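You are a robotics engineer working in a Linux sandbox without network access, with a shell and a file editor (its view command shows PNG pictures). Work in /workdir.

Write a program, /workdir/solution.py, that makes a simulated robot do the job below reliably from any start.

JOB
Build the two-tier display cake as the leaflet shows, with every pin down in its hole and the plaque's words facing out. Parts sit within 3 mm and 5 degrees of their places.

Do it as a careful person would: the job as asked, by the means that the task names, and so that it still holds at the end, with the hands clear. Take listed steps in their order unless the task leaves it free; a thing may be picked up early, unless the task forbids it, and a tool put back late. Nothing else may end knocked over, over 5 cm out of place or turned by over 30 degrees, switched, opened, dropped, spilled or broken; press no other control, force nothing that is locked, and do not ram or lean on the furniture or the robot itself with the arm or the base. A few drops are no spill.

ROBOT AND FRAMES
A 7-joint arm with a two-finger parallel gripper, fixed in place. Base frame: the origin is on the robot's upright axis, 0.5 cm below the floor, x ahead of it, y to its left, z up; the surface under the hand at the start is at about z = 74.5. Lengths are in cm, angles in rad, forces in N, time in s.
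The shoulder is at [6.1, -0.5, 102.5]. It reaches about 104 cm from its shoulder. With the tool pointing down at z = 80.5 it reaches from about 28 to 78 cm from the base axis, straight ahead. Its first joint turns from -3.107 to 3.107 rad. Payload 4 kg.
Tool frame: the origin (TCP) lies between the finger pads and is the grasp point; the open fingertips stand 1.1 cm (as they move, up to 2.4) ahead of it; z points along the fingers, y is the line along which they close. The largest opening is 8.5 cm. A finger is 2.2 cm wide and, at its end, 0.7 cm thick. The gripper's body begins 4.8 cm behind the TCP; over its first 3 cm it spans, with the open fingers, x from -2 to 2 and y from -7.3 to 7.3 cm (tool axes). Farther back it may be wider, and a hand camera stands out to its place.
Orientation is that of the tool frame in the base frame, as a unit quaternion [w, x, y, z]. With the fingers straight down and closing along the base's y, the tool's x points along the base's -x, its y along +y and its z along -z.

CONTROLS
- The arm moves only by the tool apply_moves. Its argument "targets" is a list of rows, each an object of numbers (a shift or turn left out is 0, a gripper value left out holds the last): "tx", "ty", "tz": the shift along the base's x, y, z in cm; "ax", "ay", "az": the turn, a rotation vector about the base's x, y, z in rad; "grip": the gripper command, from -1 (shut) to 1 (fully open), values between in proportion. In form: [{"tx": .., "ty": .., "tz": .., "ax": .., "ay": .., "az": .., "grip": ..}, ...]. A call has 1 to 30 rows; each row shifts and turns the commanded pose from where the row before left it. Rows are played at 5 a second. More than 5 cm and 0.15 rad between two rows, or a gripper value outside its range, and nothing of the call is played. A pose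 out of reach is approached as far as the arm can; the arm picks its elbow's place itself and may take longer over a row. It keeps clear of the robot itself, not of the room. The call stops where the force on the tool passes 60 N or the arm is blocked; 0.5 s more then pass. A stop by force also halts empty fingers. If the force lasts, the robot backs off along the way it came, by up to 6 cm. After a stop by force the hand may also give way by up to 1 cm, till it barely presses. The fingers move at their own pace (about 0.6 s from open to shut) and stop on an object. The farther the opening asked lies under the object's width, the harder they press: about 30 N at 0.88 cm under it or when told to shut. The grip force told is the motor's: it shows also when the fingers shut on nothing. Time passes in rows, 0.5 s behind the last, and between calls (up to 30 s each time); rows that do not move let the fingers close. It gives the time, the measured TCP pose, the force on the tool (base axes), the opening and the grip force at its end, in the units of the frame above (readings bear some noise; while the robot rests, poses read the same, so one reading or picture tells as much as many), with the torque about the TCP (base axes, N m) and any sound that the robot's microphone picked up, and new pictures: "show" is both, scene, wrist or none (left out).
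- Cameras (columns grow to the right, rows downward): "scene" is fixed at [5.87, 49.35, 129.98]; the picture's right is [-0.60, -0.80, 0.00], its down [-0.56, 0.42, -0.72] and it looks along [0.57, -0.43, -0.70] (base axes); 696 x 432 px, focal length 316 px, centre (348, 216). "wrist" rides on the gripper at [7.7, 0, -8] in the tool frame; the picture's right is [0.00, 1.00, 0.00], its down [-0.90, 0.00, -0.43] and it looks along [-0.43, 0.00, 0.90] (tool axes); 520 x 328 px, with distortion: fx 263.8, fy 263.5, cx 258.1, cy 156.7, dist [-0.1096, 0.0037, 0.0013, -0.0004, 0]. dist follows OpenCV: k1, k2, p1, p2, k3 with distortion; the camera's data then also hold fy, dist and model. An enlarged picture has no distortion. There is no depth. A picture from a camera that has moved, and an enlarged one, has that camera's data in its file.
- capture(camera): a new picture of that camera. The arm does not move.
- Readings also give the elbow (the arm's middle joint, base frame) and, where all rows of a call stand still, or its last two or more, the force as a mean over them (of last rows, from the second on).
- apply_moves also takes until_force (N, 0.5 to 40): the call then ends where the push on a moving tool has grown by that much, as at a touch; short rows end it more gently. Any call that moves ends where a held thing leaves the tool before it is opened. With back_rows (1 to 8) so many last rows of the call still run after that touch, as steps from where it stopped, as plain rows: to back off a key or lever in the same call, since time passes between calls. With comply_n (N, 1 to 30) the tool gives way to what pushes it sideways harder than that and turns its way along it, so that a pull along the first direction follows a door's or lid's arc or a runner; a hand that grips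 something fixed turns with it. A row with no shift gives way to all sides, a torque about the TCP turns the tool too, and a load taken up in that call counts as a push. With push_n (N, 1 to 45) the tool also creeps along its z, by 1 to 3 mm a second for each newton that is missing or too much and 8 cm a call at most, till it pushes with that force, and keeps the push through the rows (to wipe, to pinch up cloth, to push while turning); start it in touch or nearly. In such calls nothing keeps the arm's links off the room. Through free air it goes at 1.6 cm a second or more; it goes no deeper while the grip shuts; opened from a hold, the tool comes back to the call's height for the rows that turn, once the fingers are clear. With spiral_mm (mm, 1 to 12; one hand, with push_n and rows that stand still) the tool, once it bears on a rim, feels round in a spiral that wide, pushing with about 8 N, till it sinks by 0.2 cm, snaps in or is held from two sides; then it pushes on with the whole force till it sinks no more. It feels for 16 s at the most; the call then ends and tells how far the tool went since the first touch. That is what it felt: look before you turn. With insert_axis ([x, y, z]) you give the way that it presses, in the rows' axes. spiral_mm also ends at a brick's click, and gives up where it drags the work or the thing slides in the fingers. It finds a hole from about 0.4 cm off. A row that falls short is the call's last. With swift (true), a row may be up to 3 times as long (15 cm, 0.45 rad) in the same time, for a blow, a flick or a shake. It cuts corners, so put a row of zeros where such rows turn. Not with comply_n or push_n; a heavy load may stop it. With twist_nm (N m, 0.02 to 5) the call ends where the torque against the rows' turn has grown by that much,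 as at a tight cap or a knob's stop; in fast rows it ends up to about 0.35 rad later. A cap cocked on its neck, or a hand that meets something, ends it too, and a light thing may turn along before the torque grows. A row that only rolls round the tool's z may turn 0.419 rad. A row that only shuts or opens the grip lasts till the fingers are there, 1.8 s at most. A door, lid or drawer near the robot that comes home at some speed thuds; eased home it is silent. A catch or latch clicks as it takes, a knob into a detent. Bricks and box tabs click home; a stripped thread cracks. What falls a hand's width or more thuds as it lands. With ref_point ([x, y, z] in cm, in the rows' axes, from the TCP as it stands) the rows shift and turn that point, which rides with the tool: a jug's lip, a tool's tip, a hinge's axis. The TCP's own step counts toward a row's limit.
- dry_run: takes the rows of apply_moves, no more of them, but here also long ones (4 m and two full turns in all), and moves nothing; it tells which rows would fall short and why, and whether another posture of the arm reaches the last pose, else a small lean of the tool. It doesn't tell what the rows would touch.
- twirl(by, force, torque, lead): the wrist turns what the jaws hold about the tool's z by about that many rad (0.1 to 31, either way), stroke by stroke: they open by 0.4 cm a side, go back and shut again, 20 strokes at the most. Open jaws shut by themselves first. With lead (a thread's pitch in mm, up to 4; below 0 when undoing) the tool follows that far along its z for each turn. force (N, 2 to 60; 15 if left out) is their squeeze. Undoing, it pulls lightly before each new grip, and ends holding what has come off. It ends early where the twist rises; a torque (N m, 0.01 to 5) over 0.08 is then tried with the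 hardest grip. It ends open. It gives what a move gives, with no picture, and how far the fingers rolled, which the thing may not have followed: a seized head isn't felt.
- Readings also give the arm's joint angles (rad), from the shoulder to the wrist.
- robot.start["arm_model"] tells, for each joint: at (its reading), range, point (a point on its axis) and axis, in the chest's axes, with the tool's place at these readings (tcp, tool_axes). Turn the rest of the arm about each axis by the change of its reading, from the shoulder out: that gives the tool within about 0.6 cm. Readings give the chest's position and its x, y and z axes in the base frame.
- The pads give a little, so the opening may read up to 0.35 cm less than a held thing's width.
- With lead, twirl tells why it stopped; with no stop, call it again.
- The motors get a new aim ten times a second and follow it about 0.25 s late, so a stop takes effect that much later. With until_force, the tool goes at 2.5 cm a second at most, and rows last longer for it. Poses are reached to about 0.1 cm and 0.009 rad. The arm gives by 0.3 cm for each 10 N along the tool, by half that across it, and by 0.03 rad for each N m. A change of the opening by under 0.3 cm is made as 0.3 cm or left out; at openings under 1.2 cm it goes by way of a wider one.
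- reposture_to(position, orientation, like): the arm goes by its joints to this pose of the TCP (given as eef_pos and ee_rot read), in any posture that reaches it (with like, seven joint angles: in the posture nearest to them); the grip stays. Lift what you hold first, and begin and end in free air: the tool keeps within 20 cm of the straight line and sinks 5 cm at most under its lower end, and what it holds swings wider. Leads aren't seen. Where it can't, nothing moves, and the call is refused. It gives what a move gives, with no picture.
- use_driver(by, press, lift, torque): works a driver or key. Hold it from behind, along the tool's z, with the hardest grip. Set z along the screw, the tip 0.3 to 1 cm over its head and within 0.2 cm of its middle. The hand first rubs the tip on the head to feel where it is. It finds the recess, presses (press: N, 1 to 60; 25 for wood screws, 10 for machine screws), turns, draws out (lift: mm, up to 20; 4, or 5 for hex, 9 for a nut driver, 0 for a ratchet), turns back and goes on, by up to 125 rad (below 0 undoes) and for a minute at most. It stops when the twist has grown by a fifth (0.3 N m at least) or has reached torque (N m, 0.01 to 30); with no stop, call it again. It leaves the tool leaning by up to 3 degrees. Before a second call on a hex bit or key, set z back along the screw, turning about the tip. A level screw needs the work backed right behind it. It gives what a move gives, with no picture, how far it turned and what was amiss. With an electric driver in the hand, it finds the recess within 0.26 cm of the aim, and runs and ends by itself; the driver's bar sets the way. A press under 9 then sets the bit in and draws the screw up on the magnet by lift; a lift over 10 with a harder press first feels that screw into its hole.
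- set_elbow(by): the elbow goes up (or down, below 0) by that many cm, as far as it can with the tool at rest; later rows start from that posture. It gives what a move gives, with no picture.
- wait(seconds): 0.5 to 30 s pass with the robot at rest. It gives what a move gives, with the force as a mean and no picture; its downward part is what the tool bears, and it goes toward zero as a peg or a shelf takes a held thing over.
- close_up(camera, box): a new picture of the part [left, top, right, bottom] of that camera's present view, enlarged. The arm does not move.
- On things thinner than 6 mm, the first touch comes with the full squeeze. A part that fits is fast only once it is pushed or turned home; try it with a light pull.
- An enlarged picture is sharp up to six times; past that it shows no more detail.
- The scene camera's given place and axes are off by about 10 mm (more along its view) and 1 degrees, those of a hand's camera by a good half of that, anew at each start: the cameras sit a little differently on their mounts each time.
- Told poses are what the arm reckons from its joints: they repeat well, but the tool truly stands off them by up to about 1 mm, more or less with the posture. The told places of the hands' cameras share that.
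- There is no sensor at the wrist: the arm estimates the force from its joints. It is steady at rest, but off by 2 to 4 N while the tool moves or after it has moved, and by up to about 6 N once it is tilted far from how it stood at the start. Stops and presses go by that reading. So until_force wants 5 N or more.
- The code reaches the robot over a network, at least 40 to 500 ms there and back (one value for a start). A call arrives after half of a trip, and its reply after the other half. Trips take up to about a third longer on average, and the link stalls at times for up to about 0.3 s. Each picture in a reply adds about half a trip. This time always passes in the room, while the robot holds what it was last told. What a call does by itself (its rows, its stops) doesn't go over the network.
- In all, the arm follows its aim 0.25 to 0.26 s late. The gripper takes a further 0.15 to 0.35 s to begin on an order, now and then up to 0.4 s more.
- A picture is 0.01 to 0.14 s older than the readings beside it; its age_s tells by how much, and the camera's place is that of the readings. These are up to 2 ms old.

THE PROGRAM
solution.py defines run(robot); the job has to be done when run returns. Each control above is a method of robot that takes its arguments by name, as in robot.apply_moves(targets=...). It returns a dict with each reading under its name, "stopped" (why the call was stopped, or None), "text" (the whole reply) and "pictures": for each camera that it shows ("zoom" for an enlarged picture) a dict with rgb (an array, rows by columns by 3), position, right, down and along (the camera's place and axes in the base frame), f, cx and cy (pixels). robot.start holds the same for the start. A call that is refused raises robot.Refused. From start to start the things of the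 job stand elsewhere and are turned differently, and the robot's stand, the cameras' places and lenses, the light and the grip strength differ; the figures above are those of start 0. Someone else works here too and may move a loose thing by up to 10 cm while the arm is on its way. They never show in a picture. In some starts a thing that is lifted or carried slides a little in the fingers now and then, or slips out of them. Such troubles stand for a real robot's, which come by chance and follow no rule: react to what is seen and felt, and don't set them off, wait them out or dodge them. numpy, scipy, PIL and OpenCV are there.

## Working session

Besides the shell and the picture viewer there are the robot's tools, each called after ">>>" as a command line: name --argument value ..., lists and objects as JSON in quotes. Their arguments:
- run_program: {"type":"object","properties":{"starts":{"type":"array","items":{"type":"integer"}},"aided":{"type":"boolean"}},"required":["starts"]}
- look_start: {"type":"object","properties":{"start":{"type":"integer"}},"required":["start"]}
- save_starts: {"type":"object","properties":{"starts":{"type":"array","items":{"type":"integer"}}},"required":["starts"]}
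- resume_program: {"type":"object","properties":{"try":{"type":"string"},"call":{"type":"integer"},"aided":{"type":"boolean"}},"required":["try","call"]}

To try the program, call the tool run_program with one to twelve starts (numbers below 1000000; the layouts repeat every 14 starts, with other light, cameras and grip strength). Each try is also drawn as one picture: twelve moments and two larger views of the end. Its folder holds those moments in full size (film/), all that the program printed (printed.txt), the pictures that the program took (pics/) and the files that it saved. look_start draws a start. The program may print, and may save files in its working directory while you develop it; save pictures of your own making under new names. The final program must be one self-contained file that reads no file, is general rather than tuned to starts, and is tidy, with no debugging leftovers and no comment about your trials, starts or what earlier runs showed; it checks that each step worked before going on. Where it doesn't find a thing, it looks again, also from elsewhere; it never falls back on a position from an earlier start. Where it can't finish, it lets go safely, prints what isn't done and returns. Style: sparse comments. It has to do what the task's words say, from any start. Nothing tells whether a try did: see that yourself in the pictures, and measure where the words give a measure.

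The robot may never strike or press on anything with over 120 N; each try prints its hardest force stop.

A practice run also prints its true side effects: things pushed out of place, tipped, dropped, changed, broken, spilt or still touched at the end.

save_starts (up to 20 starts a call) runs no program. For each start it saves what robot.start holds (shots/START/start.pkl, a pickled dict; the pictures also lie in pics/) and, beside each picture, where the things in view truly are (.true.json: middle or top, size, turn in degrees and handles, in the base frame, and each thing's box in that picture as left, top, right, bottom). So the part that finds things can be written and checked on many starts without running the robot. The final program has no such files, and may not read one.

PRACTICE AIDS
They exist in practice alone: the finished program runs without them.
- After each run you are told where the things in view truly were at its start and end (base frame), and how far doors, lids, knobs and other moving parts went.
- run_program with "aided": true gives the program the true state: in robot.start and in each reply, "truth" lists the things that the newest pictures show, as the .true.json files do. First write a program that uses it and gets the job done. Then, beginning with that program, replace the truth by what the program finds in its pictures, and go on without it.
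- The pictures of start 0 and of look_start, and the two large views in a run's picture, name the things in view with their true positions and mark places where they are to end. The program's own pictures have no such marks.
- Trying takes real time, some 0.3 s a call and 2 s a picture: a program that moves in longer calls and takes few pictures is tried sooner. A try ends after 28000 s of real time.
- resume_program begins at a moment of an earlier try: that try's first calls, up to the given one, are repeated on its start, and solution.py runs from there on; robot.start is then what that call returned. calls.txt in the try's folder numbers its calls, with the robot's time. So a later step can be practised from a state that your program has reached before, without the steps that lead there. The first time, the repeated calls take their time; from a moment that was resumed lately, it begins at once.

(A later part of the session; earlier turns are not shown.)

>>> run_program --starts '[101,107,108,109,110,111,112,113]'

```text
start 101: the program ran to its end; ended at 1522 s after 768 calls; force stops 0; side effects: none; picture: runs/042_start101/film.png
truly, at the start (base frame, cm): large display cake middle [63.3, 17.7, 78.6], turned -87.0 degrees; wax strawberry middle [69.6, 56.8, 76.0], turned -2.0 degrees; green melon ball middle [64.4, 36.3, 76.5], turned 151.0 degrees; orange melon ball middle [65.5, 41.3, 75.8], turned -64.0 degrees; wax strawberry middle [40.2, 26.3, 76.1], turned 78.0 degrees; green melon ball middle [32.1, 49.3, 75.8], turned 152.0 degrees; orange melon ball middle [50.7, 22.5, 75.7], turned 119.0 degrees; wax strawberry middle [40.0, 4.4, 76.0], turned 54.0 degrees; green melon ball middle [28.7, 51.4, 76.0], turned -99.0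 degrees; orange melon ball middle [66.9, 30.2, 76.3], turned -127.0 degrees; cake pillar middle [47.9, -0.9, 77.9], turned 17.0 degrees; cake pillar middle [45.3, -11.7, 77.9], turned 15.0 degrees; cake pillar middle [73.7, 0.8, 77.9], turned -157.0 degrees; small display cake middle [84.5, -0.2, 79.7], turned -87.0 degrees; birthday candle middle [59.9, -24.6, 79.2], turned 112.0 degrees; birthday candle middle [57.4, -5.8, 79.2], turned 112.0 degrees
truly, at the end (base frame, cm): large display cake middle [63.3, 17.7, 78.6], turned -87.0 degrees; wax strawberry middle [67.2, 11.7, 83.4], turned 17.0 degrees; green melon ball middle [70.1, 15.6, 83.1], turned -58.0 degrees; orange melon ball middle [57.6, 21.9, 83.1], turned -103.0 degrees; wax strawberry middle [66.5, 24.0, 83.4], turned 49.0 degrees; green melon ball middle [58.1, 12.8, 83.1], turned -108.0 degrees; orange melon ball middle [69.8, 20.5, 83.1], turned -78.0 degrees; wax strawberry middle [56.2, 17.3, 83.4], turned -146.0 degrees; green melon ball middle [61.7, 24.6, 83.1], turned -71.0 degrees; orange melon ball middle [62.5, 10.6, 83.1], turned 89.0 degrees; cake pillar middle [61.3, 20.7, 84.2], turned 139.0 degrees; cake pillar middle [61.7, 14.5, 84.2], turned 171.0 degrees; cake pillar middle [66.9, 17.9, 84.2], turned 86.0 degrees; small display cake middle [63.3, 17.7, 91.3], turned 34.0 degrees; birthday candle middle [60.0, 19.3, 94.7], turned -109.0 degrees; birthday candle middle [63.1, 21.4, 94.7], turned -50.0 degrees
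The cake is built.

start 107: the program ran to its end; ended at 1618 s after 804 calls; force stops 0; side effects: none; picture: runs/042_start107/film.png
truly, at the start (base frame, cm): large display cake middle [53.2, 15.9, 78.6], turned -87.0 degrees; wax strawberry middle [68.6, 41.5, 76.1], turned -160.0 degrees; green melon ball middle [43.1, 54.7, 76.2], turned 80.0 degrees; orange melon ball middle [40.5, 33.0, 75.7], turned 106.0 degrees; wax strawberry middle [28.6, 36.9, 76.0], turned 102.0 degrees; green melon ball middle [42.1, 51.9, 76.5], turned -168.0 degrees; orange melon ball middle [35.6, 27.7, 75.7], turned 61.0 degrees; wax strawberry middle [35.1, 47.2, 76.1], turned -171.0 degrees; green melon ball middle [34.5, 33.0, 75.7], turned -122.0 degrees; orange melon ball middle [65.6, 36.5, 75.9], turned -84.0 degrees; cake pillar middle [32.3, -6.3, 77.8], turned 76.0 degrees; cake pillar middle [38.0, 5.9, 77.8], turned 128.0 degrees; cake pillar middle [31.8, 14.0, 77.8], turned -164.0 degrees; small display cake middle [64.3, -7.2, 79.6], turned 34.0 degrees; birthday candle middle [39.6, -23.6, 79.2], turned 91.0 degrees; birthday candle middle [44.1, -5.1, 79.2], turned 91.0 degrees
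truly, at the end (base frame, cm): large display cake middle [53.2, 15.9, 78.6], turned -87.0 degrees; wax strawberry middle [56.4, 22.2, 83.4], turned -132.0 degrees; green melon ball middle [60.0, 13.8, 83.1], turned 50.0 degrees; orange melon ball middle [52.4, 8.9, 83.1], turned -137.0 degrees; wax strawberry middle [57.1, 10.0, 83.4], turned 34.0 degrees; green melon ball middle [48.1, 11.1, 83.1], turned 17.0 degrees; orange melon ball middle [59.7, 18.7, 83.1], turned -5.0 degrees; wax strawberry middle [46.2, 15.5, 83.4], turned 134.0 degrees; green melon ball middle [51.6, 22.8, 83.1], turned -126.0 degrees; orange melon ball middle [47.5, 20.1, 83.1], turned -1.0 degrees; cake pillar middle [51.6, 12.7, 84.2], turned -86.0 degrees; cake pillar middle [51.3, 18.9, 84.2], turned 176.0 degrees; cake pillar middle [56.9, 16.1, 84.2], turned -70.0 degrees; small display cake middle [53.3, 15.9, 91.3], turned 34.0 degrees; birthday candle middle [50.2, 13.9, 94.6], turned 93.0 degrees; birthday candle middle [56.6, 14.3, 94.6], turned -26.0 degrees
The cake is built.

start 108: the program ran to its end; ended at 1466 s after 742 calls; force stops 0; side effects: none; picture: runs/042_start108/film.png
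truly, at the start (base frame, cm): large display cake middle [64.1, 20.8, 77.1], turned -98.0 degrees; wax strawberry middle [38.4, 22.9, 74.5], turned 169.0 degrees; green melon ball middle [55.0, 36.2, 74.2], turned -15.0 degrees; orange melon ball middle [69.9, 41.8, 75.0], turned -5.0 degrees; wax strawberry middle [43.0, 44.5, 74.5], turned -180.0 degrees; green melon ball middle [52.2, 64.4, 75.0], turned 45.0 degrees; orange melon ball middle [44.9, 33.5, 74.2], turned -64.0 degrees; wax strawberry middle [46.7, 21.0, 74.6], turned 163.0 degrees; green melon ball middle [77.5, 52.0, 74.4], turned -84.0 degrees; orange melon ball middle [57.1, 34.9, 75.0], turned -13.0 degrees; cake pillar middle [42.8, 18.5, 76.3], turned -113.0 degrees; cake pillar middle [51.4, -28.9, 76.3], turned 35.0 degrees; cake pillar middle [47.4, 7.4, 76.3], turned -44.0 degrees; small display cake middle [68.0, -3.2, 78.1], turned 114.0 degrees; birthday candle middle [44.1, -16.4, 77.7], turned 86.0 degrees; birthday candle middle [49.9, 1.7, 77.7], turned 86.0 degrees
truly, at the end (base frame, cm): large display cake middle [64.1, 20.8, 77.1], turned -97.0 degrees; green melon ball middle [58.2, 17.0, 81.5], turned 94.0 degrees; orange melon ball middle [59.3, 26.1, 81.5], turned -68.0 degrees; wax strawberry middle [66.9, 14.2, 81.9], turned 37.0 degrees; green melon ball middle [63.8, 27.8, 81.5], turned -20.0 degrees; orange melon ball middle [62.0, 14.0, 81.5], turned -15.0 degrees; wax strawberry middle [57.1, 21.7, 81.9], turned -135.0 degrees; green melon ball middle [70.4, 17.5, 81.5], turned 57.0 degrees; cake pillar middle [61.9, 18.0, 82.7], turned 162.0 degrees; small display cake middle [64.1, 20.8, 89.8], turned 22.0 degrees; birthday candle middle [67.0, 18.6, 93.1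], turned -12.0 degrees; birthday candle middle [67.5, 22.3, 93.1], turned -146.0 degrees; birthday candle middle [64.6, 24.5, 93.1], turned -102.0 degrees; birthday candle middle [63.6, 17.1, 93.1], turned -86.0 degrees; birthday candle middle [61.2, 23.1, 93.1], turned -177.0 degrees; birthday candle middle [60.7, 19.4, 93.1], turned 123.0 degrees
The cake is built.

start 109: the program ran to its end; ended at 1864 s after 889 calls; force stops 0; side effects: none; picture: runs/042_start109/film.png
truly, at the start (base frame, cm): large display cake middle [48.8, 34.9, 77.9], turned 14.0 degrees; wax strawberry middle [37.5, 70.3, 75.3], turned 179.0 degrees; green melon ball middle [64.2, 52.2, 75.0], turned -126.0 degrees; orange melon ball middle [51.0, 65.2, 75.0], turned 44.0 degrees; wax strawberry middle [34.0, 44.7, 75.4], turned 152.0 degrees; green melon ball middle [62.0, 65.1, 75.8], turned -143.0 degrees; orange melon ball middle [46.2, 48.4, 75.5], turned 38.0 degrees; wax strawberry middle [29.8, 59.7, 75.3], turned -78.0 degrees; green melon ball middle [32.8, 34.9, 75.0], turned 148.0 degrees; orange melon ball middle [27.9, 57.4, 75.6], turned -46.0 degrees; cake pillar middle [56.5, -7.8, 77.1], turned 111.0 degrees; cake pillar middle [63.7, -9.0, 77.1], turned 125.0 degrees; cake pillar middle [34.3, 19.6, 77.1], turned -154.0 degrees; small display cake middle [61.6, 14.5, 78.9], turned -24.0 degrees; birthday candle middle [43.2, -5.7, 78.5], turned 103.0 degrees; birthday candle middle [43.5, 13.3, 78.5], turned 103.0 degrees
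truly, at the end (base frame, cm): large display cake middle [48.8, 34.9, 77.9], turned 14.0 degrees; wax strawberry middle [50.5, 28.0, 82.7], turned 45.0 degrees; green melon ball middle [42.4, 32.1, 82.4], turned -116.0 degrees; orange melon ball middle [44.9, 40.8, 82.4], turned -100.0 degrees; wax strawberry middle [53.9, 39.8, 82.7], turned 134.0 degrees; green melon ball middle [54.6, 30.8, 82.4], turned 68.0 degrees; orange melon ball middle [45.7, 28.5, 82.4], turned 29.0 degrees; wax strawberry middle [42.0, 36.9, 82.7], turned -118.0 degrees; green melon ball middle [49.6, 42.0, 82.4], turned -67.0 degrees; orange melon ball middle [56.0, 35.4, 82.4], turned -135.0 degrees; cake pillar middle [46.2, 32.5, 83.5], turned 49.0 degrees; cake pillar middle [52.3, 33.9, 83.5], turned -96.0 degrees; small display cake middle [48.9, 35.0, 90.6], turned 134.0 degrees; birthday candle middle [46.3, 37.7, 93.9], turned 162.0 degrees; birthday candle middle [45.3, 34.1, 93.9], turned -94.0 degrees; birthday candle middle [51.4, 32.3, 93.9], turned 42.0 degrees
The cake is built.

start 110: the program ran to its end; ended at 1788 s after 1074 calls; force stops 0; side effects: none; picture: runs/042_start110/film.png
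truly, at the start (base frame, cm): large display cake middle [42.6, 42.2, 78.2], turned -53.0 degrees; wax strawberry middle [19.9, 77.2, 75.6], turned -79.0 degrees; green melon ball middle [38.1, 75.1, 75.3], turned -43.0 degrees; orange melon ball middle [36.8, 55.4, 75.3], turned -164.0 degrees; wax strawberry middle [20.4, 45.5, 75.6], turned 97.0 degrees; green melon ball middle [16.4, 46.3, 75.9], turned 28.0 degrees; orange melon ball middle [0.6, 58.9, 75.3], turned -160.0 degrees; wax strawberry middle [43.6, 72.0, 75.7], turned -34.0 degrees; green melon ball middle [28.4, 41.3, 76.1], turned -61.0 degrees; orange melon ball middle [31.4, 71.2, 75.3], turned 154.0 degrees; cake pillar middle [16.5, 44.3, 77.4], turned -21.0 degrees; cake pillar middle [54.5, 24.7, 77.4], turned -60.0 degrees; cake pillar middle [42.3, 23.2, 77.4], turned -100.0 degrees; small display cake middle [67.1, 45.4, 79.2], turned -123.0 degrees; birthday candle middle [51.0, -2.0, 78.8], turned 124.0 degrees; birthday candle middle [44.7, 15.8, 78.8], turned 124.0 degrees
truly, at the end (base frame, cm): large display cake middle [42.6, 42.2, 78.2], turned -53.0 degrees; wax strawberry middle [19.9, 77.2, 75.6], turned -79.0 degrees; green melon ball middle [38.1, 75.1, 75.3], turned -43.0 degrees; orange melon ball middle [36.8, 55.4, 75.3], turned -164.0 degrees; wax strawberry middle [37.0, 37.9, 83.0], turned -50.0 degrees; green melon ball middle [16.4, 46.3, 75.9], turned 28.0 degrees; orange melon ball middle [0.6, 58.9, 75.3], turned -160.0 degrees; wax strawberry middle [43.6, 72.0, 75.7], turned -34.0 degrees; green melon ball middle [28.4, 41.3, 76.1], turned -61.0 degrees; orange melon ball middle [31.4, 71.2, 75.3], turned 154.0 degrees; cake pillar middle [16.5, 44.3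, 77.4], turned -21.0 degrees; cake pillar middle [54.5, 24.7, 77.4], turned -60.0 degrees; cake pillar middle [42.3, 23.2, 77.4], turned -100.0 degrees; small display cake middle [67.1, 45.4, 79.2], turned -123.0 degrees; birthday candle middle [51.0, -2.0, 78.8], turned 124.0 degrees; birthday candle middle [44.7, 15.8, 78.8], turned 124.0 degrees
Stopped: no loose strawberry is in sight.
Not in place: strawberry, strawberry, green melon ball, green melon ball, green melon ball, orange melon ball, orange melon ball, orange melon ball, pillar, pillar, pillar, small cake, candle, candle, candle, candle, candle, candle.

start 111: the program ran to its end; ended at 1502 s after 749 calls; force stops 0; side effects: none; picture: runs/042_start111/film.png
truly, at the start (base frame, cm): large display cake middle [52.9, 21.7, 77.9], turned -78.0 degrees; wax strawberry middle [32.9, 56.6, 75.3], turned -107.0 degrees; green melon ball middle [30.8, 59.6, 75.5], turned 10.0 degrees; orange melon ball middle [60.1, 38.8, 75.7], turned 73.0 degrees; wax strawberry middle [35.5, 43.1, 75.3], turned 89.0 degrees; green melon ball middle [34.7, 66.0, 75.0], turned 156.0 degrees; orange melon ball middle [49.4, 35.1, 75.4], turned -177.0 degrees; wax strawberry middle [30.8, 24.4, 75.3], turned 21.0 degrees; green melon ball middle [69.8, 43.3, 75.0], turned -174.0 degrees; orange melon ball middle [28.9, 44.9, 75.0], turned 57.0 degrees; cake pillar middle [37.5, 9.2, 77.1], turned -93.0 degrees; cake pillar middle [42.2, -30.5, 77.1], turned 9.0 degrees; cake pillar middle [36.4, -1.5, 77.1], turned 61.0 degrees; small display cake middle [64.3, -1.2, 78.9], turned -163.0 degrees; birthday candle middle [49.4, -16.7, 78.5], turned 112.0 degrees; birthday candle middle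 [46.7, 2.1, 78.5], turned 112.0 degrees
truly, at the end (base frame, cm): large display cake middle [52.9, 21.7, 77.9], turned -78.0 degrees; wax strawberry middle [46.0, 20.2, 82.6], turned -130.0 degrees; green melon ball middle [48.6, 16.1, 82.3], turned 89.0 degrees; orange melon ball middle [46.7, 25.0, 82.3], turned -79.0 degrees; green melon ball middle [50.3, 28.3, 82.3], turned 169.0 degrees; wax strawberry middle [55.1, 28.4, 82.6], turned -135.0 degrees; green melon ball middle [60.0, 20.7, 82.3], turned -163.0 degrees; orange melon ball middle [58.9, 25.4, 82.3], turned -106.0 degrees; cake pillar middle [56.5, 22.4, 83.5], turned -67.0 degrees; cake pillar middle [50.6, 24.4, 83.5], turned -173.0 degrees; cake pillar middle [51.9, 18.3, 83.5], turned 43.0 degrees; small display cake middle [53.0, 21.7, 90.6], turned 42.0 degrees; birthday candle middle [53.8, 18.0, 93.9], turned -5.0 degrees; birthday candle middle [52.3, 25.3, 93.9], turned -41.0 degrees; birthday candle middle [50.3, 19.2, 93.9], turned 94.0 degrees; birthday candle middle [56.5, 20.5, 93.9], turned -146.0 degrees
The cake is built.

start 112: the program ran to its end; ended at 1514 s after 697 calls; force stops 0; side effects: none; picture: runs/042_start112/film.png
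truly, at the start (base frame, cm): large display cake middle [52.3, 22.5, 78.0], turned -81.0 degrees; wax strawberry middle [48.2, 36.3, 75.4], turned 117.0 degrees; green melon ball middle [33.0, 44.6, 75.7], turned -68.0 degrees; orange melon ball middle [33.9, 56.9, 75.3], turned -174.0 degrees; wax strawberry middle [54.6, 56.0, 75.4], turned 171.0 degrees; green melon ball middle [67.1, 45.4, 75.7], turned -117.0 degrees; orange melon ball middle [60.1, 46.1, 75.1], turned 134.0 degrees; wax strawberry middle [36.9, 24.9, 75.5], turned 91.0 degrees; green melon ball middle [48.4, 39.4, 75.9], turned -111.0 degrees; orange melon ball middle [26.6, 41.1, 75.1], turned 93.0 degrees; cake pillar middle [54.4, -26.7, 77.2], turned -32.0 degrees; cake pillar middle [55.3, -7.2, 77.2], turned -52.0 degrees; cake pillar middle [37.6, 16.7, 77.2], turned -59.0 degrees; small display cake middle [66.4, 1.1, 79.0], turned -143.0 degrees; birthday candle middle [41.1, -17.7, 78.6], turned 98.0 degrees; birthday candle middle [43.2, 1.2, 78.6], turned 98.0 degrees
truly, at the end (base frame, cm): large display cake middle [52.2, 22.6, 78.0], turned -81.0 degrees; wax strawberry middle [54.9, 29.2, 82.8], turned -66.0 degrees; green melon ball middle [50.0, 29.3, 82.4], turned 53.0 degrees; orange melon ball middle [52.1, 15.5, 82.4], turned 35.0 degrees; wax strawberry middle [56.7, 17.0, 82.8], turned 47.0 degrees; green melon ball middle [59.2, 21.2, 82.4], turned -8.0 degrees; orange melon ball middle [46.1, 26.3, 82.4], turned 146.0 degrees; wax strawberry middle [45.2, 21.5, 82.8], turned 40.0 degrees; green melon ball middle [47.5, 17.2, 82.4], turned 146.0 degrees; orange melon ball middle [58.5, 26.0, 82.4], turned -80.0 degrees; cake pillar middle [55.8, 23.1, 83.6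], turned -148.0 degrees; cake pillar middle [51.0, 19.3, 83.6], turned -5.0 degrees; small display cake middle [52.3, 22.6, 90.7], turned -81.0 degrees; birthday candle middle [51.7, 26.3, 94.0], turned -44.0 degrees; birthday candle middle [48.8, 24.0, 94.0], turned -179.0 degrees; birthday candle middle [55.8, 21.4, 94.0], turned -163.0 degrees
The cake is built.

start 113: the program ran to its end; ended at 1695 s after 871 calls; force stops 0; side effects: none; picture: runs/042_start113/film.png
truly, at the start (base frame, cm): large display cake middle [45.1, -36.4, 78.0], turned -126.0 degrees; wax strawberry middle [49.8, 5.4, 75.4], turned -42.0 degrees; green melon ball middle [70.4, 0.2, 75.6], turned -31.0 degrees; orange melon ball middle [59.0, -32.4, 75.1], turned 113.0 degrees; wax strawberry middle [81.8, -12.3, 75.4], turned -89.0 degrees; green melon ball middle [48.1, -6.4, 75.1], turned 58.0 degrees; orange melon ball middle [20.5, -33.1, 75.1], turned 179.0 degrees; wax strawberry middle [49.7, -21.1, 75.4], turned 17.0 degrees; green melon ball middle [41.8, 0.7, 75.9], turned 49.0 degrees; orange melon ball middle [69.5, -6.9, 75.9], turned -173.0 degrees; cake pillar middle [7.9, -63.8, 75.1], turned 122.0 degrees; cake pillar middle [15.2, -73.9, 77.2], turned 106.0 degrees; cake pillar middle [8.5, -67.3, 77.2], turned 60.0 degrees; small display cake middle [47.1, -65.8, 79.0], turned -98.0 degrees; birthday candle middle [10.7, -57.8, 78.6], turned 50.0 degrees; birthday candle middle [26.1, -46.8, 78.6], turned 50.0 degrees
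truly, at the end (base frame, cm): large display cake middle [45.1, -36.4, 78.0], turned -126.0 degrees; wax strawberry middle [39.3, -32.3, 82.8], turned 164.0 degrees; green melon ball middle [38.0, -36.9, 82.5], turned -84.0 degrees; orange melon ball middle [40.0, -41.4, 82.5], turned 171.0 degrees; wax strawberry middle [51.5, -33.5, 82.8], turned -140.0 degrees; green melon ball middle [48.2, -30.1, 82.5], turned 12.0 degrees; orange melon ball middle [43.3, -29.5, 82.5], turned 41.0 degrees; wax strawberry middle [44.3, -43.4, 82.8], turned -6.0 degrees; green melon ball middle [49.1, -42.3, 82.5], turned 111.0 degrees; orange melon ball middle [51.9, -38.4, 82.5], turned 39.0 degrees; cake pillar middle [45.5, -32.9, 83.6], turned -133.0 degrees; cake pillar middle [48.0, -38.6, 83.6], turned -110.0 degrees; cake pillar middle [41.8, -37.9, 83.6], turned 63.0 degrees; small display cake middle [45.1, -36.5, 90.7], turned -6.0 degrees; birthday candle middle [41.4, -36.1, 94.0], turned 58.0 degrees; birthday candle middle [43.6, -33.1, 94.0], turned -107.0 degrees
The cake is built.
```

```bash
cd /workdir && ls runs | tail -20 && ls runs/042_start110 runs/042_start110/pics | head -100 && cat dev/src/72_find.py
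```

```text
038_start83
038_start84
038_start85
039_start100
039_start101
039_start102
039_start103
039_start104
039_start105
039_start106
040_start101
041_start101
042_start101
042_start107
042_start108
042_start109
042_start110
042_start111
042_start112
042_start113
runs/042_start110:
calls.txt
film
film.png
pics
printed.txt
solution.py

runs/042_start110/pics:
000_scene.json
000_scene.png
000_wrist.json
000_wrist.png
005_wrist.json
005_wrist.png
008_wrist.json
008_wrist.png
010_wrist.json
010_wrist.png
012_wrist.json
012_wrist.png
015_wrist.json
015_wrist.png
017_wrist.json
017_wrist.png
020_wrist.json
020_wrist.png
022_wrist.json
022_wrist.png
024_wrist.json
024_wrist.png
027_wrist.json
027_wrist.png
029_wrist.json
029_wrist.png
031_wrist.json
031_wrist.png
034_wrist.json
034_wrist.png
036_wrist.json
036_wrist.png
038_wrist.json
038_wrist.png
041_wrist.json
041_wrist.png
043_wrist.json
043_wrist.png
045_wrist.json
045_wrist.png
048_wrist.json
048_wrist.png
050_wrist.json
050_wrist.png
052_wrist.json
052_wrist.png
056_wrist.json
056_wrist.png
057_zoom.json
057_zoom.png
060_zoom.json
060_zoom.png
062_zoom.json
062_zoom.png
065_zoom.json
065_zoom.png
067_zoom.json
067_zoom.png
070_zoom.json
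070_zoom.png
072_zoom.json
072_zoom.png
077_zoom.json
077_zoom.png
082_zoom.json
082_zoom.png
084_wrist.json
084_wrist.png
085_zoom.json
085_zoom.png
093_zoom.json
093_zoom.png
095_zoom.json
095_zoom.png
098_zoom.json
098_zoom.png
1000_wrist.json
1000_wrist.png
1002_wrist.json
1002_wrist.png
1004_wrist.json
1004_wrist.png
1006_wrist.json
1006_wrist.png
1008_wrist.json
1008_wrist.png
1010_wrist.json
1010_wrist.png
1012_wrist.json
1012_wrist.png
1015_wrist.json
# ---------------------------------------------------------------- the other things

LEAFLET_WIDTH, LEAFLET_HEIGHT, LEAFLET_SLOPE = 42.0, 26.5, rad(60)
LEAFLET_PLAN = [-10.05, 5.3]  # where its round picture of the cake from above is printed
RACK_HEIGHT = 2.3
FARTHEST_PART = 100.0


def find_leaflet(views, table, cake):
    """The middle of the leaflet's foot (x points behind it), from features seen twice; or None."""
    sift, points = cv2.SIFT_create(), [NOTHING]
    features = [(view, *sift.detectAndCompute(np.clip(view.layer("light") * 160, 0, 255).astype(np.uint8),
                                              view.free.astype(np.uint8))) for view in views]
    for (a, keys_a, text_a), (b, keys_b, text_b) in combinations([f for f in features if len(f[1]) > 2], 2):
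        matches = [m for m, other in cv2.BFMatcher().knnMatch(text_a, text_b, k=2) if m.distance < 0.8 * other.distance]
        if matches:
            rays = np.array([a.ray(np.array([keys_a[m.queryIdx].pt for m in matches])),
                             b.ray(np.array([keys_b[m.trainIdx].pt for m in matches]))])
            met, miss = meeting_points([a.origin, b.origin], rays)
            points.append(met[(miss < 0.12) & (dot(*rays) < 0.98) & (abs(met[:, 2] - table - 14) < 13)])
    points = np.vstack(points)
    beside_the_cake = abs(flat_distance(points, cake) - 46) < 33.5
    points = points[beside_the_cake & (norm(points[:, :2], axis=1) > norm(cake[:2]) - 15)]
    angles = bearing(cake) + rad(np.arange(-80, 80, 0.5))
    behind = heading(angles)
    feet = behind @ points.T - (points[:, 2] - table) / np.tan(LEAFLET_SLOPE)
    votes = np.array([np.convolve(np.histogram(row, 1000, (-150, 150))[0], [1, 2, 1], "same") for row in feet])
    way, step = np.unravel_index(votes.argmax(), votes.shape)
    on_sheet = abs(feet[way] - (step * 0.3 - 149.85)) < 0.4
    if on_sheet.sum() < 25:
        return None
    sheet = Pose(np.median(points[on_sheet], 0), rot_z(angles[way]))
    foot = at_height(sheet.p + sheet.x * (np.median(feet[way][on_sheet]) - sheet.p @ sheet.x), table)
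    feet = foot + outer(np.arange(-20, 20, 0.2), sheet.y)
    upward = np.cos(LEAFLET_SLOPE) * sheet.x + np.sin(LEAFLET_SLOPE) * UP

    def printed(radius):
        ring = feet[:, None] + (LEAFLET_PLAN + radius * heading(circle(24))[:, :2]) @ [sheet.y, upward]
        return sum(view.sample(view.free * (1 - view.layer("white")), view.project(ring)).sum(1) for view in views)

    return Pose(feet[np.argmax(printed(3.1) - printed(4.0))], sheet.R)


def squared_off(patch, outline):
    """The rectangle that most of a patch's outline follows, or the patch itself if there is none."""
    def sides(way):
        spread = outline @ way
        counts = np.convolve(np.bincount(np.rint(spread - spread.min()).astype(int)), [1, 2, 1], "same")
        half = len(counts) // 2
        ends = [counts[:half].argmax(), half + counts[half:].argmax()]
        return counts[ends].sum(), outer(spread.min() + ends + [0.7, -0.7], way)

    (_, a), (_, b) = max(((sides(heading(angle)[:2]), sides(heading(angle + np.pi / 2)[:2]))
                          for angle in rad(np.arange(90))), key=lambda pair: pair[0][0] + pair[1][0])
    corners = np.array([a[0] + b[0], a[0] + b[1], a[1] + b[1], a[1] + b[0]])
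    square = cv2.fillConvexPoly(np.zeros_like(patch), np.rint(corners).astype(np.int32), 1)
    return square if (square & patch).sum() > 0.9 * patch.sum() else patch


class Finder:
    """Finds the loose things in a set of views; each finder gives a list of (score, pose of the middle)."""

    def __init__(self, views, chart, cake, leaflet):
        self.views, self.chart, self.cake, self.table = views, chart, cake, cake[2] - CAKE_HEIGHT
        self.from_cake = flat_distance(chart.points, cake)
        behind_edge = self.behind_front_edge()
        self.bare, self.off_leaflet = self.seen("bare", 0) * (behind_edge > 0), True
        if leaflet is not None:
            behind, aside, _ = leaflet.inverse().carry(chart.points).transpose(2, 0, 1)
            self.bare *= (behind < 0) | (abs(aside) > LEAFLET_WIDTH / 2 + behind / 3)
            self.off_leaflet = (behind < -2) | (abs(aside) > LEAFLET_WIDTH / 2 + 2)
        self.on_table = np.maximum(ramp(chart.ring_mean(self.bare, 0, 7), 0.1, 0.2), self.from_cake < 14)
        self.on_table *= self.table_top() * (behind_edge > -1.5) * (norm(chart.points, axis=-1) < FARTHEST_PART)
        self.racks, self.stands = self.find_racks()
        self.near_rack = chart.ring_mean(self.racks.astype(np.float32), 0, 3) > 0.05
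        self.on_table[self.near_rack] = 1
        self.ground = np.select([self.from_cake < 9.1, self.from_cake < 12, self.racks],
                                [CAKE_HEIGHT, BOARD_HEIGHT, RACK_HEIGHT])

    def seen(self, colour, *heights):
        """The cells that show a colour on all of the heights above the table."""
        return np.min([self.chart.evidence(self.views, colour, self.table + z, self.cake) for z in heights], 0)

    def best(self, score, least, apart, height):
        height = np.broadcast_to(height, score.shape)
        return [(value, Pose(at_height(point, self.table + self.chart.read(height, point))))
                for value, point in self.chart.peaks(score * self.on_table, least, apart, 24)]

    def spot(self, image, radius, inner, outer_radius):
        return self.chart.ring_mean(image, 0, radius) - self.chart.ring_mean(image, inner, outer_radius)

    def white_things(self, radius, height):
        light = self.seen("light", self.ground + height)
        narrow, wide = (cv2.morphologyEx(light, cv2.MORPH_OPEN, self.chart.ring(0, r)) for r in (radius, 2.6))
        white = self.seen("white", self.ground + height) > 0.6
        return self.best(self.chart.ring_mean(narrow - wide, 0, 2.2) * white * self.off_leaflet, 0.03, 4, self.ground)

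    def outlined(self, kind, finds, reach=1.5):
        """Finds on the ground, scored anew by how well the outline of a lying part shows within some reach."""
        scored = []
        for blob, point in ((blob, find.p) for blob, find in finds):
            views = sorted((view for view in self.views if view.sees(square(point, reach / 2, reach)).all()),
                           key=lambda view: -norm(view.origin - point))[-3:]
            if views:
                grounds = self.table + np.unique(self.ground[self.chart.window(point, reach)])
                spots = np.vstack([square(at_height(point, z), reach, max(0.3, reach / 15)) for z in grounds])
                best = lying_poses(kind, spots, views, leaning=reach > 2)[:1]
                scored.append((lying_score(kind, best, views)[0] + min(blob, 0.25), Pose(kind.centre(best), best.R)[0]))
        return scored

    def behind_front_edge(self):
        """How far each cell lies behind the longest straight edge between the cake and the robot."""
        chart, light = self.chart, self.seen("light", 0)
        ways, distances = heading(bearing(self.cake) + rad(np.arange(-70, 70, 0.3))), np.arange(12, 45, chart.step)
        scores = []
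        for way in ways:
            edges = self.cake - outer(distances, way)[:, None] + outer(np.arange(-45, 46, 1.5), np.cross(UP, way))
            steps = chart.read(light, edges + way / 2) - chart.read(light, edges - way / 2)
            scores.append(np.tanh(8 * abs(steps)).mean(1))
        i, j = np.unravel_index(np.argmax(scores), np.shape(scores))
        return (chart.points - self.cake) @ ways[i] + (distances[j] if scores[i][j] > 0.7 else 45)

    def table_top(self):
        """The convex area of all bare surface that joins up with the cake, and a little more."""
        chart = self.chart
        bare = (chart.ring_mean(self.bare, 0, 1.5) > 0.4).astype(np.uint8)
        wide = cv2.morphologyEx(bare, cv2.MORPH_OPEN, chart.ring(0, 2))
        labels = cv2.connectedComponents(wide | (self.from_cake < 20))[1]
        hull = cv2.convexHull(np.argwhere(labels == chart.read(labels, self.cake))[:, ::-1].astype(np.int32))
        return cv2.dilate(cv2.fillConvexPoly(np.zeros_like(wide), hull, 1), chart.ring(0, 2))

    def find_racks(self):
        chart = self.chart
        wood = ((self.seen("wood", 0.1, RACK_HEIGHT - 0.4) > 0.45) & (self.from_cake > 12.3)).astype(np.uint8)
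        wood = cv2.morphologyEx(wood, cv2.MORPH_CLOSE, chart.ring(0, 0.8))
        wood = cv2.morphologyEx(wood, cv2.MORPH_OPEN, chart.ring(0, 1.6))
        covered, stands = np.zeros_like(wood), []
        for outline in cv2.findContours(wood, cv2.RETR_EXTERNAL, cv2.CHAIN_APPROX_NONE)[0]:
            area, rim = cv2.contourArea(outline) * chart.step ** 2, chart.point(outline[:, 0, ::-1])
            if 12 < area < 900 and chart.read(self.on_table, rim).mean() > 0.7:
                covered |= squared_off(cv2.drawContours(np.zeros_like(wood), [outline], 0, 1, -1), outline[:, 0])
                if area < 70:
                    stands.append(rim.mean(0))
        return covered > 0, stands

    def fruit(self, colour):
        return self.best(self.spot(self.seen(colour, self.ground + 1.35), 1.2, 1.6, 2.1), 0.25, 2.3, self.ground + 1.35)

    def small_cakes(self):
        return self.best(self.spot(self.seen("pink", 3.0, 5.8), 4.7, 5.5, 7), 0.25, 11, 5.9)

    def tipped_small_cakes(self):
        finds = self.best(self.spot(self.seen("pink", 7.0), 3.5, 6, 8) * self.off_leaflet, 0.15, 11, 5.0)
        return [(score, Pose(find.p, rot(rad(100) * LEFT))) for score, find in finds]

    def standing_plaques(self):
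        red = self.spot(self.seen("red", 3.2, 5.0), 3.5, 4.5, 6)
        return ([(1.0, Pose(at_height(stand, self.table + 3.9))) for stand in self.stands]
                + self.best(red * self.near_rack, 0.02, 8, 3.9))

    def lying_plaques(self, lost_at):
        red = cv2.morphologyEx(self.seen("red", self.ground + 0.4), cv2.MORPH_CLOSE, self.chart.ring(0, 1.2))
        face_up = self.best(self.spot(red, 3.2, 4.2, 5), 0.2, 8, self.ground)
        finds = self.outlined(PLAQUE, face_up + self.white_things(1.2, 0.2))
        if lost_at is not None:
            below = Pose(at_height(lost_at, self.table))
            finds += [(3.2 * score, find) for score, find in self.outlined(PLAQUE, [(0, below)], 7)]
        return finds

    def standing_pillars(self):
        light = np.minimum(self.seen("light", 6.2), 1.3)
        rim = np.min([np.roll(light, np.rint(3 * heading(angle)[:2]).astype(int), (0, 1)) for angle in circle(8)], 0)
        plain = self.chart.ring_mean(self.seen("plain", 6.2), 1, 2) > 0.45
        return self.best((rim - self.chart.ring_mean(light, 0, 0.3)) * plain * (self.from_cake > 10), 0.15, 1.9, 3.7)

    def lying_pillars(self):
        finds = self.outlined(PILLAR, self.white_things(0.4, 1.0))
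        return [(score - 0.2 * (flat_distance(find.p, self.cake) < 12), find) for score, find in finds]

    def standing_candles(self):
        blue = self.spot(self.seen("blue", 3.5, 5.4, 7.4), 0.3, 1, 2)
        finds = self.best(blue * np.where(self.near_rack, 1, 0.6) * (self.from_cake > 12), 0.2, 2.5, 5.4)
        return [(4 * (score - 0.42), point) for score, point in finds]

    def lying_candles(self):
        blue = self.chart.ring_mean(self.seen("blue", self.ground + 0.5) ** 3, 0, 2.4)
        return self.outlined(CANDLE, self.best(blue, 0.02, 4, self.ground))
```

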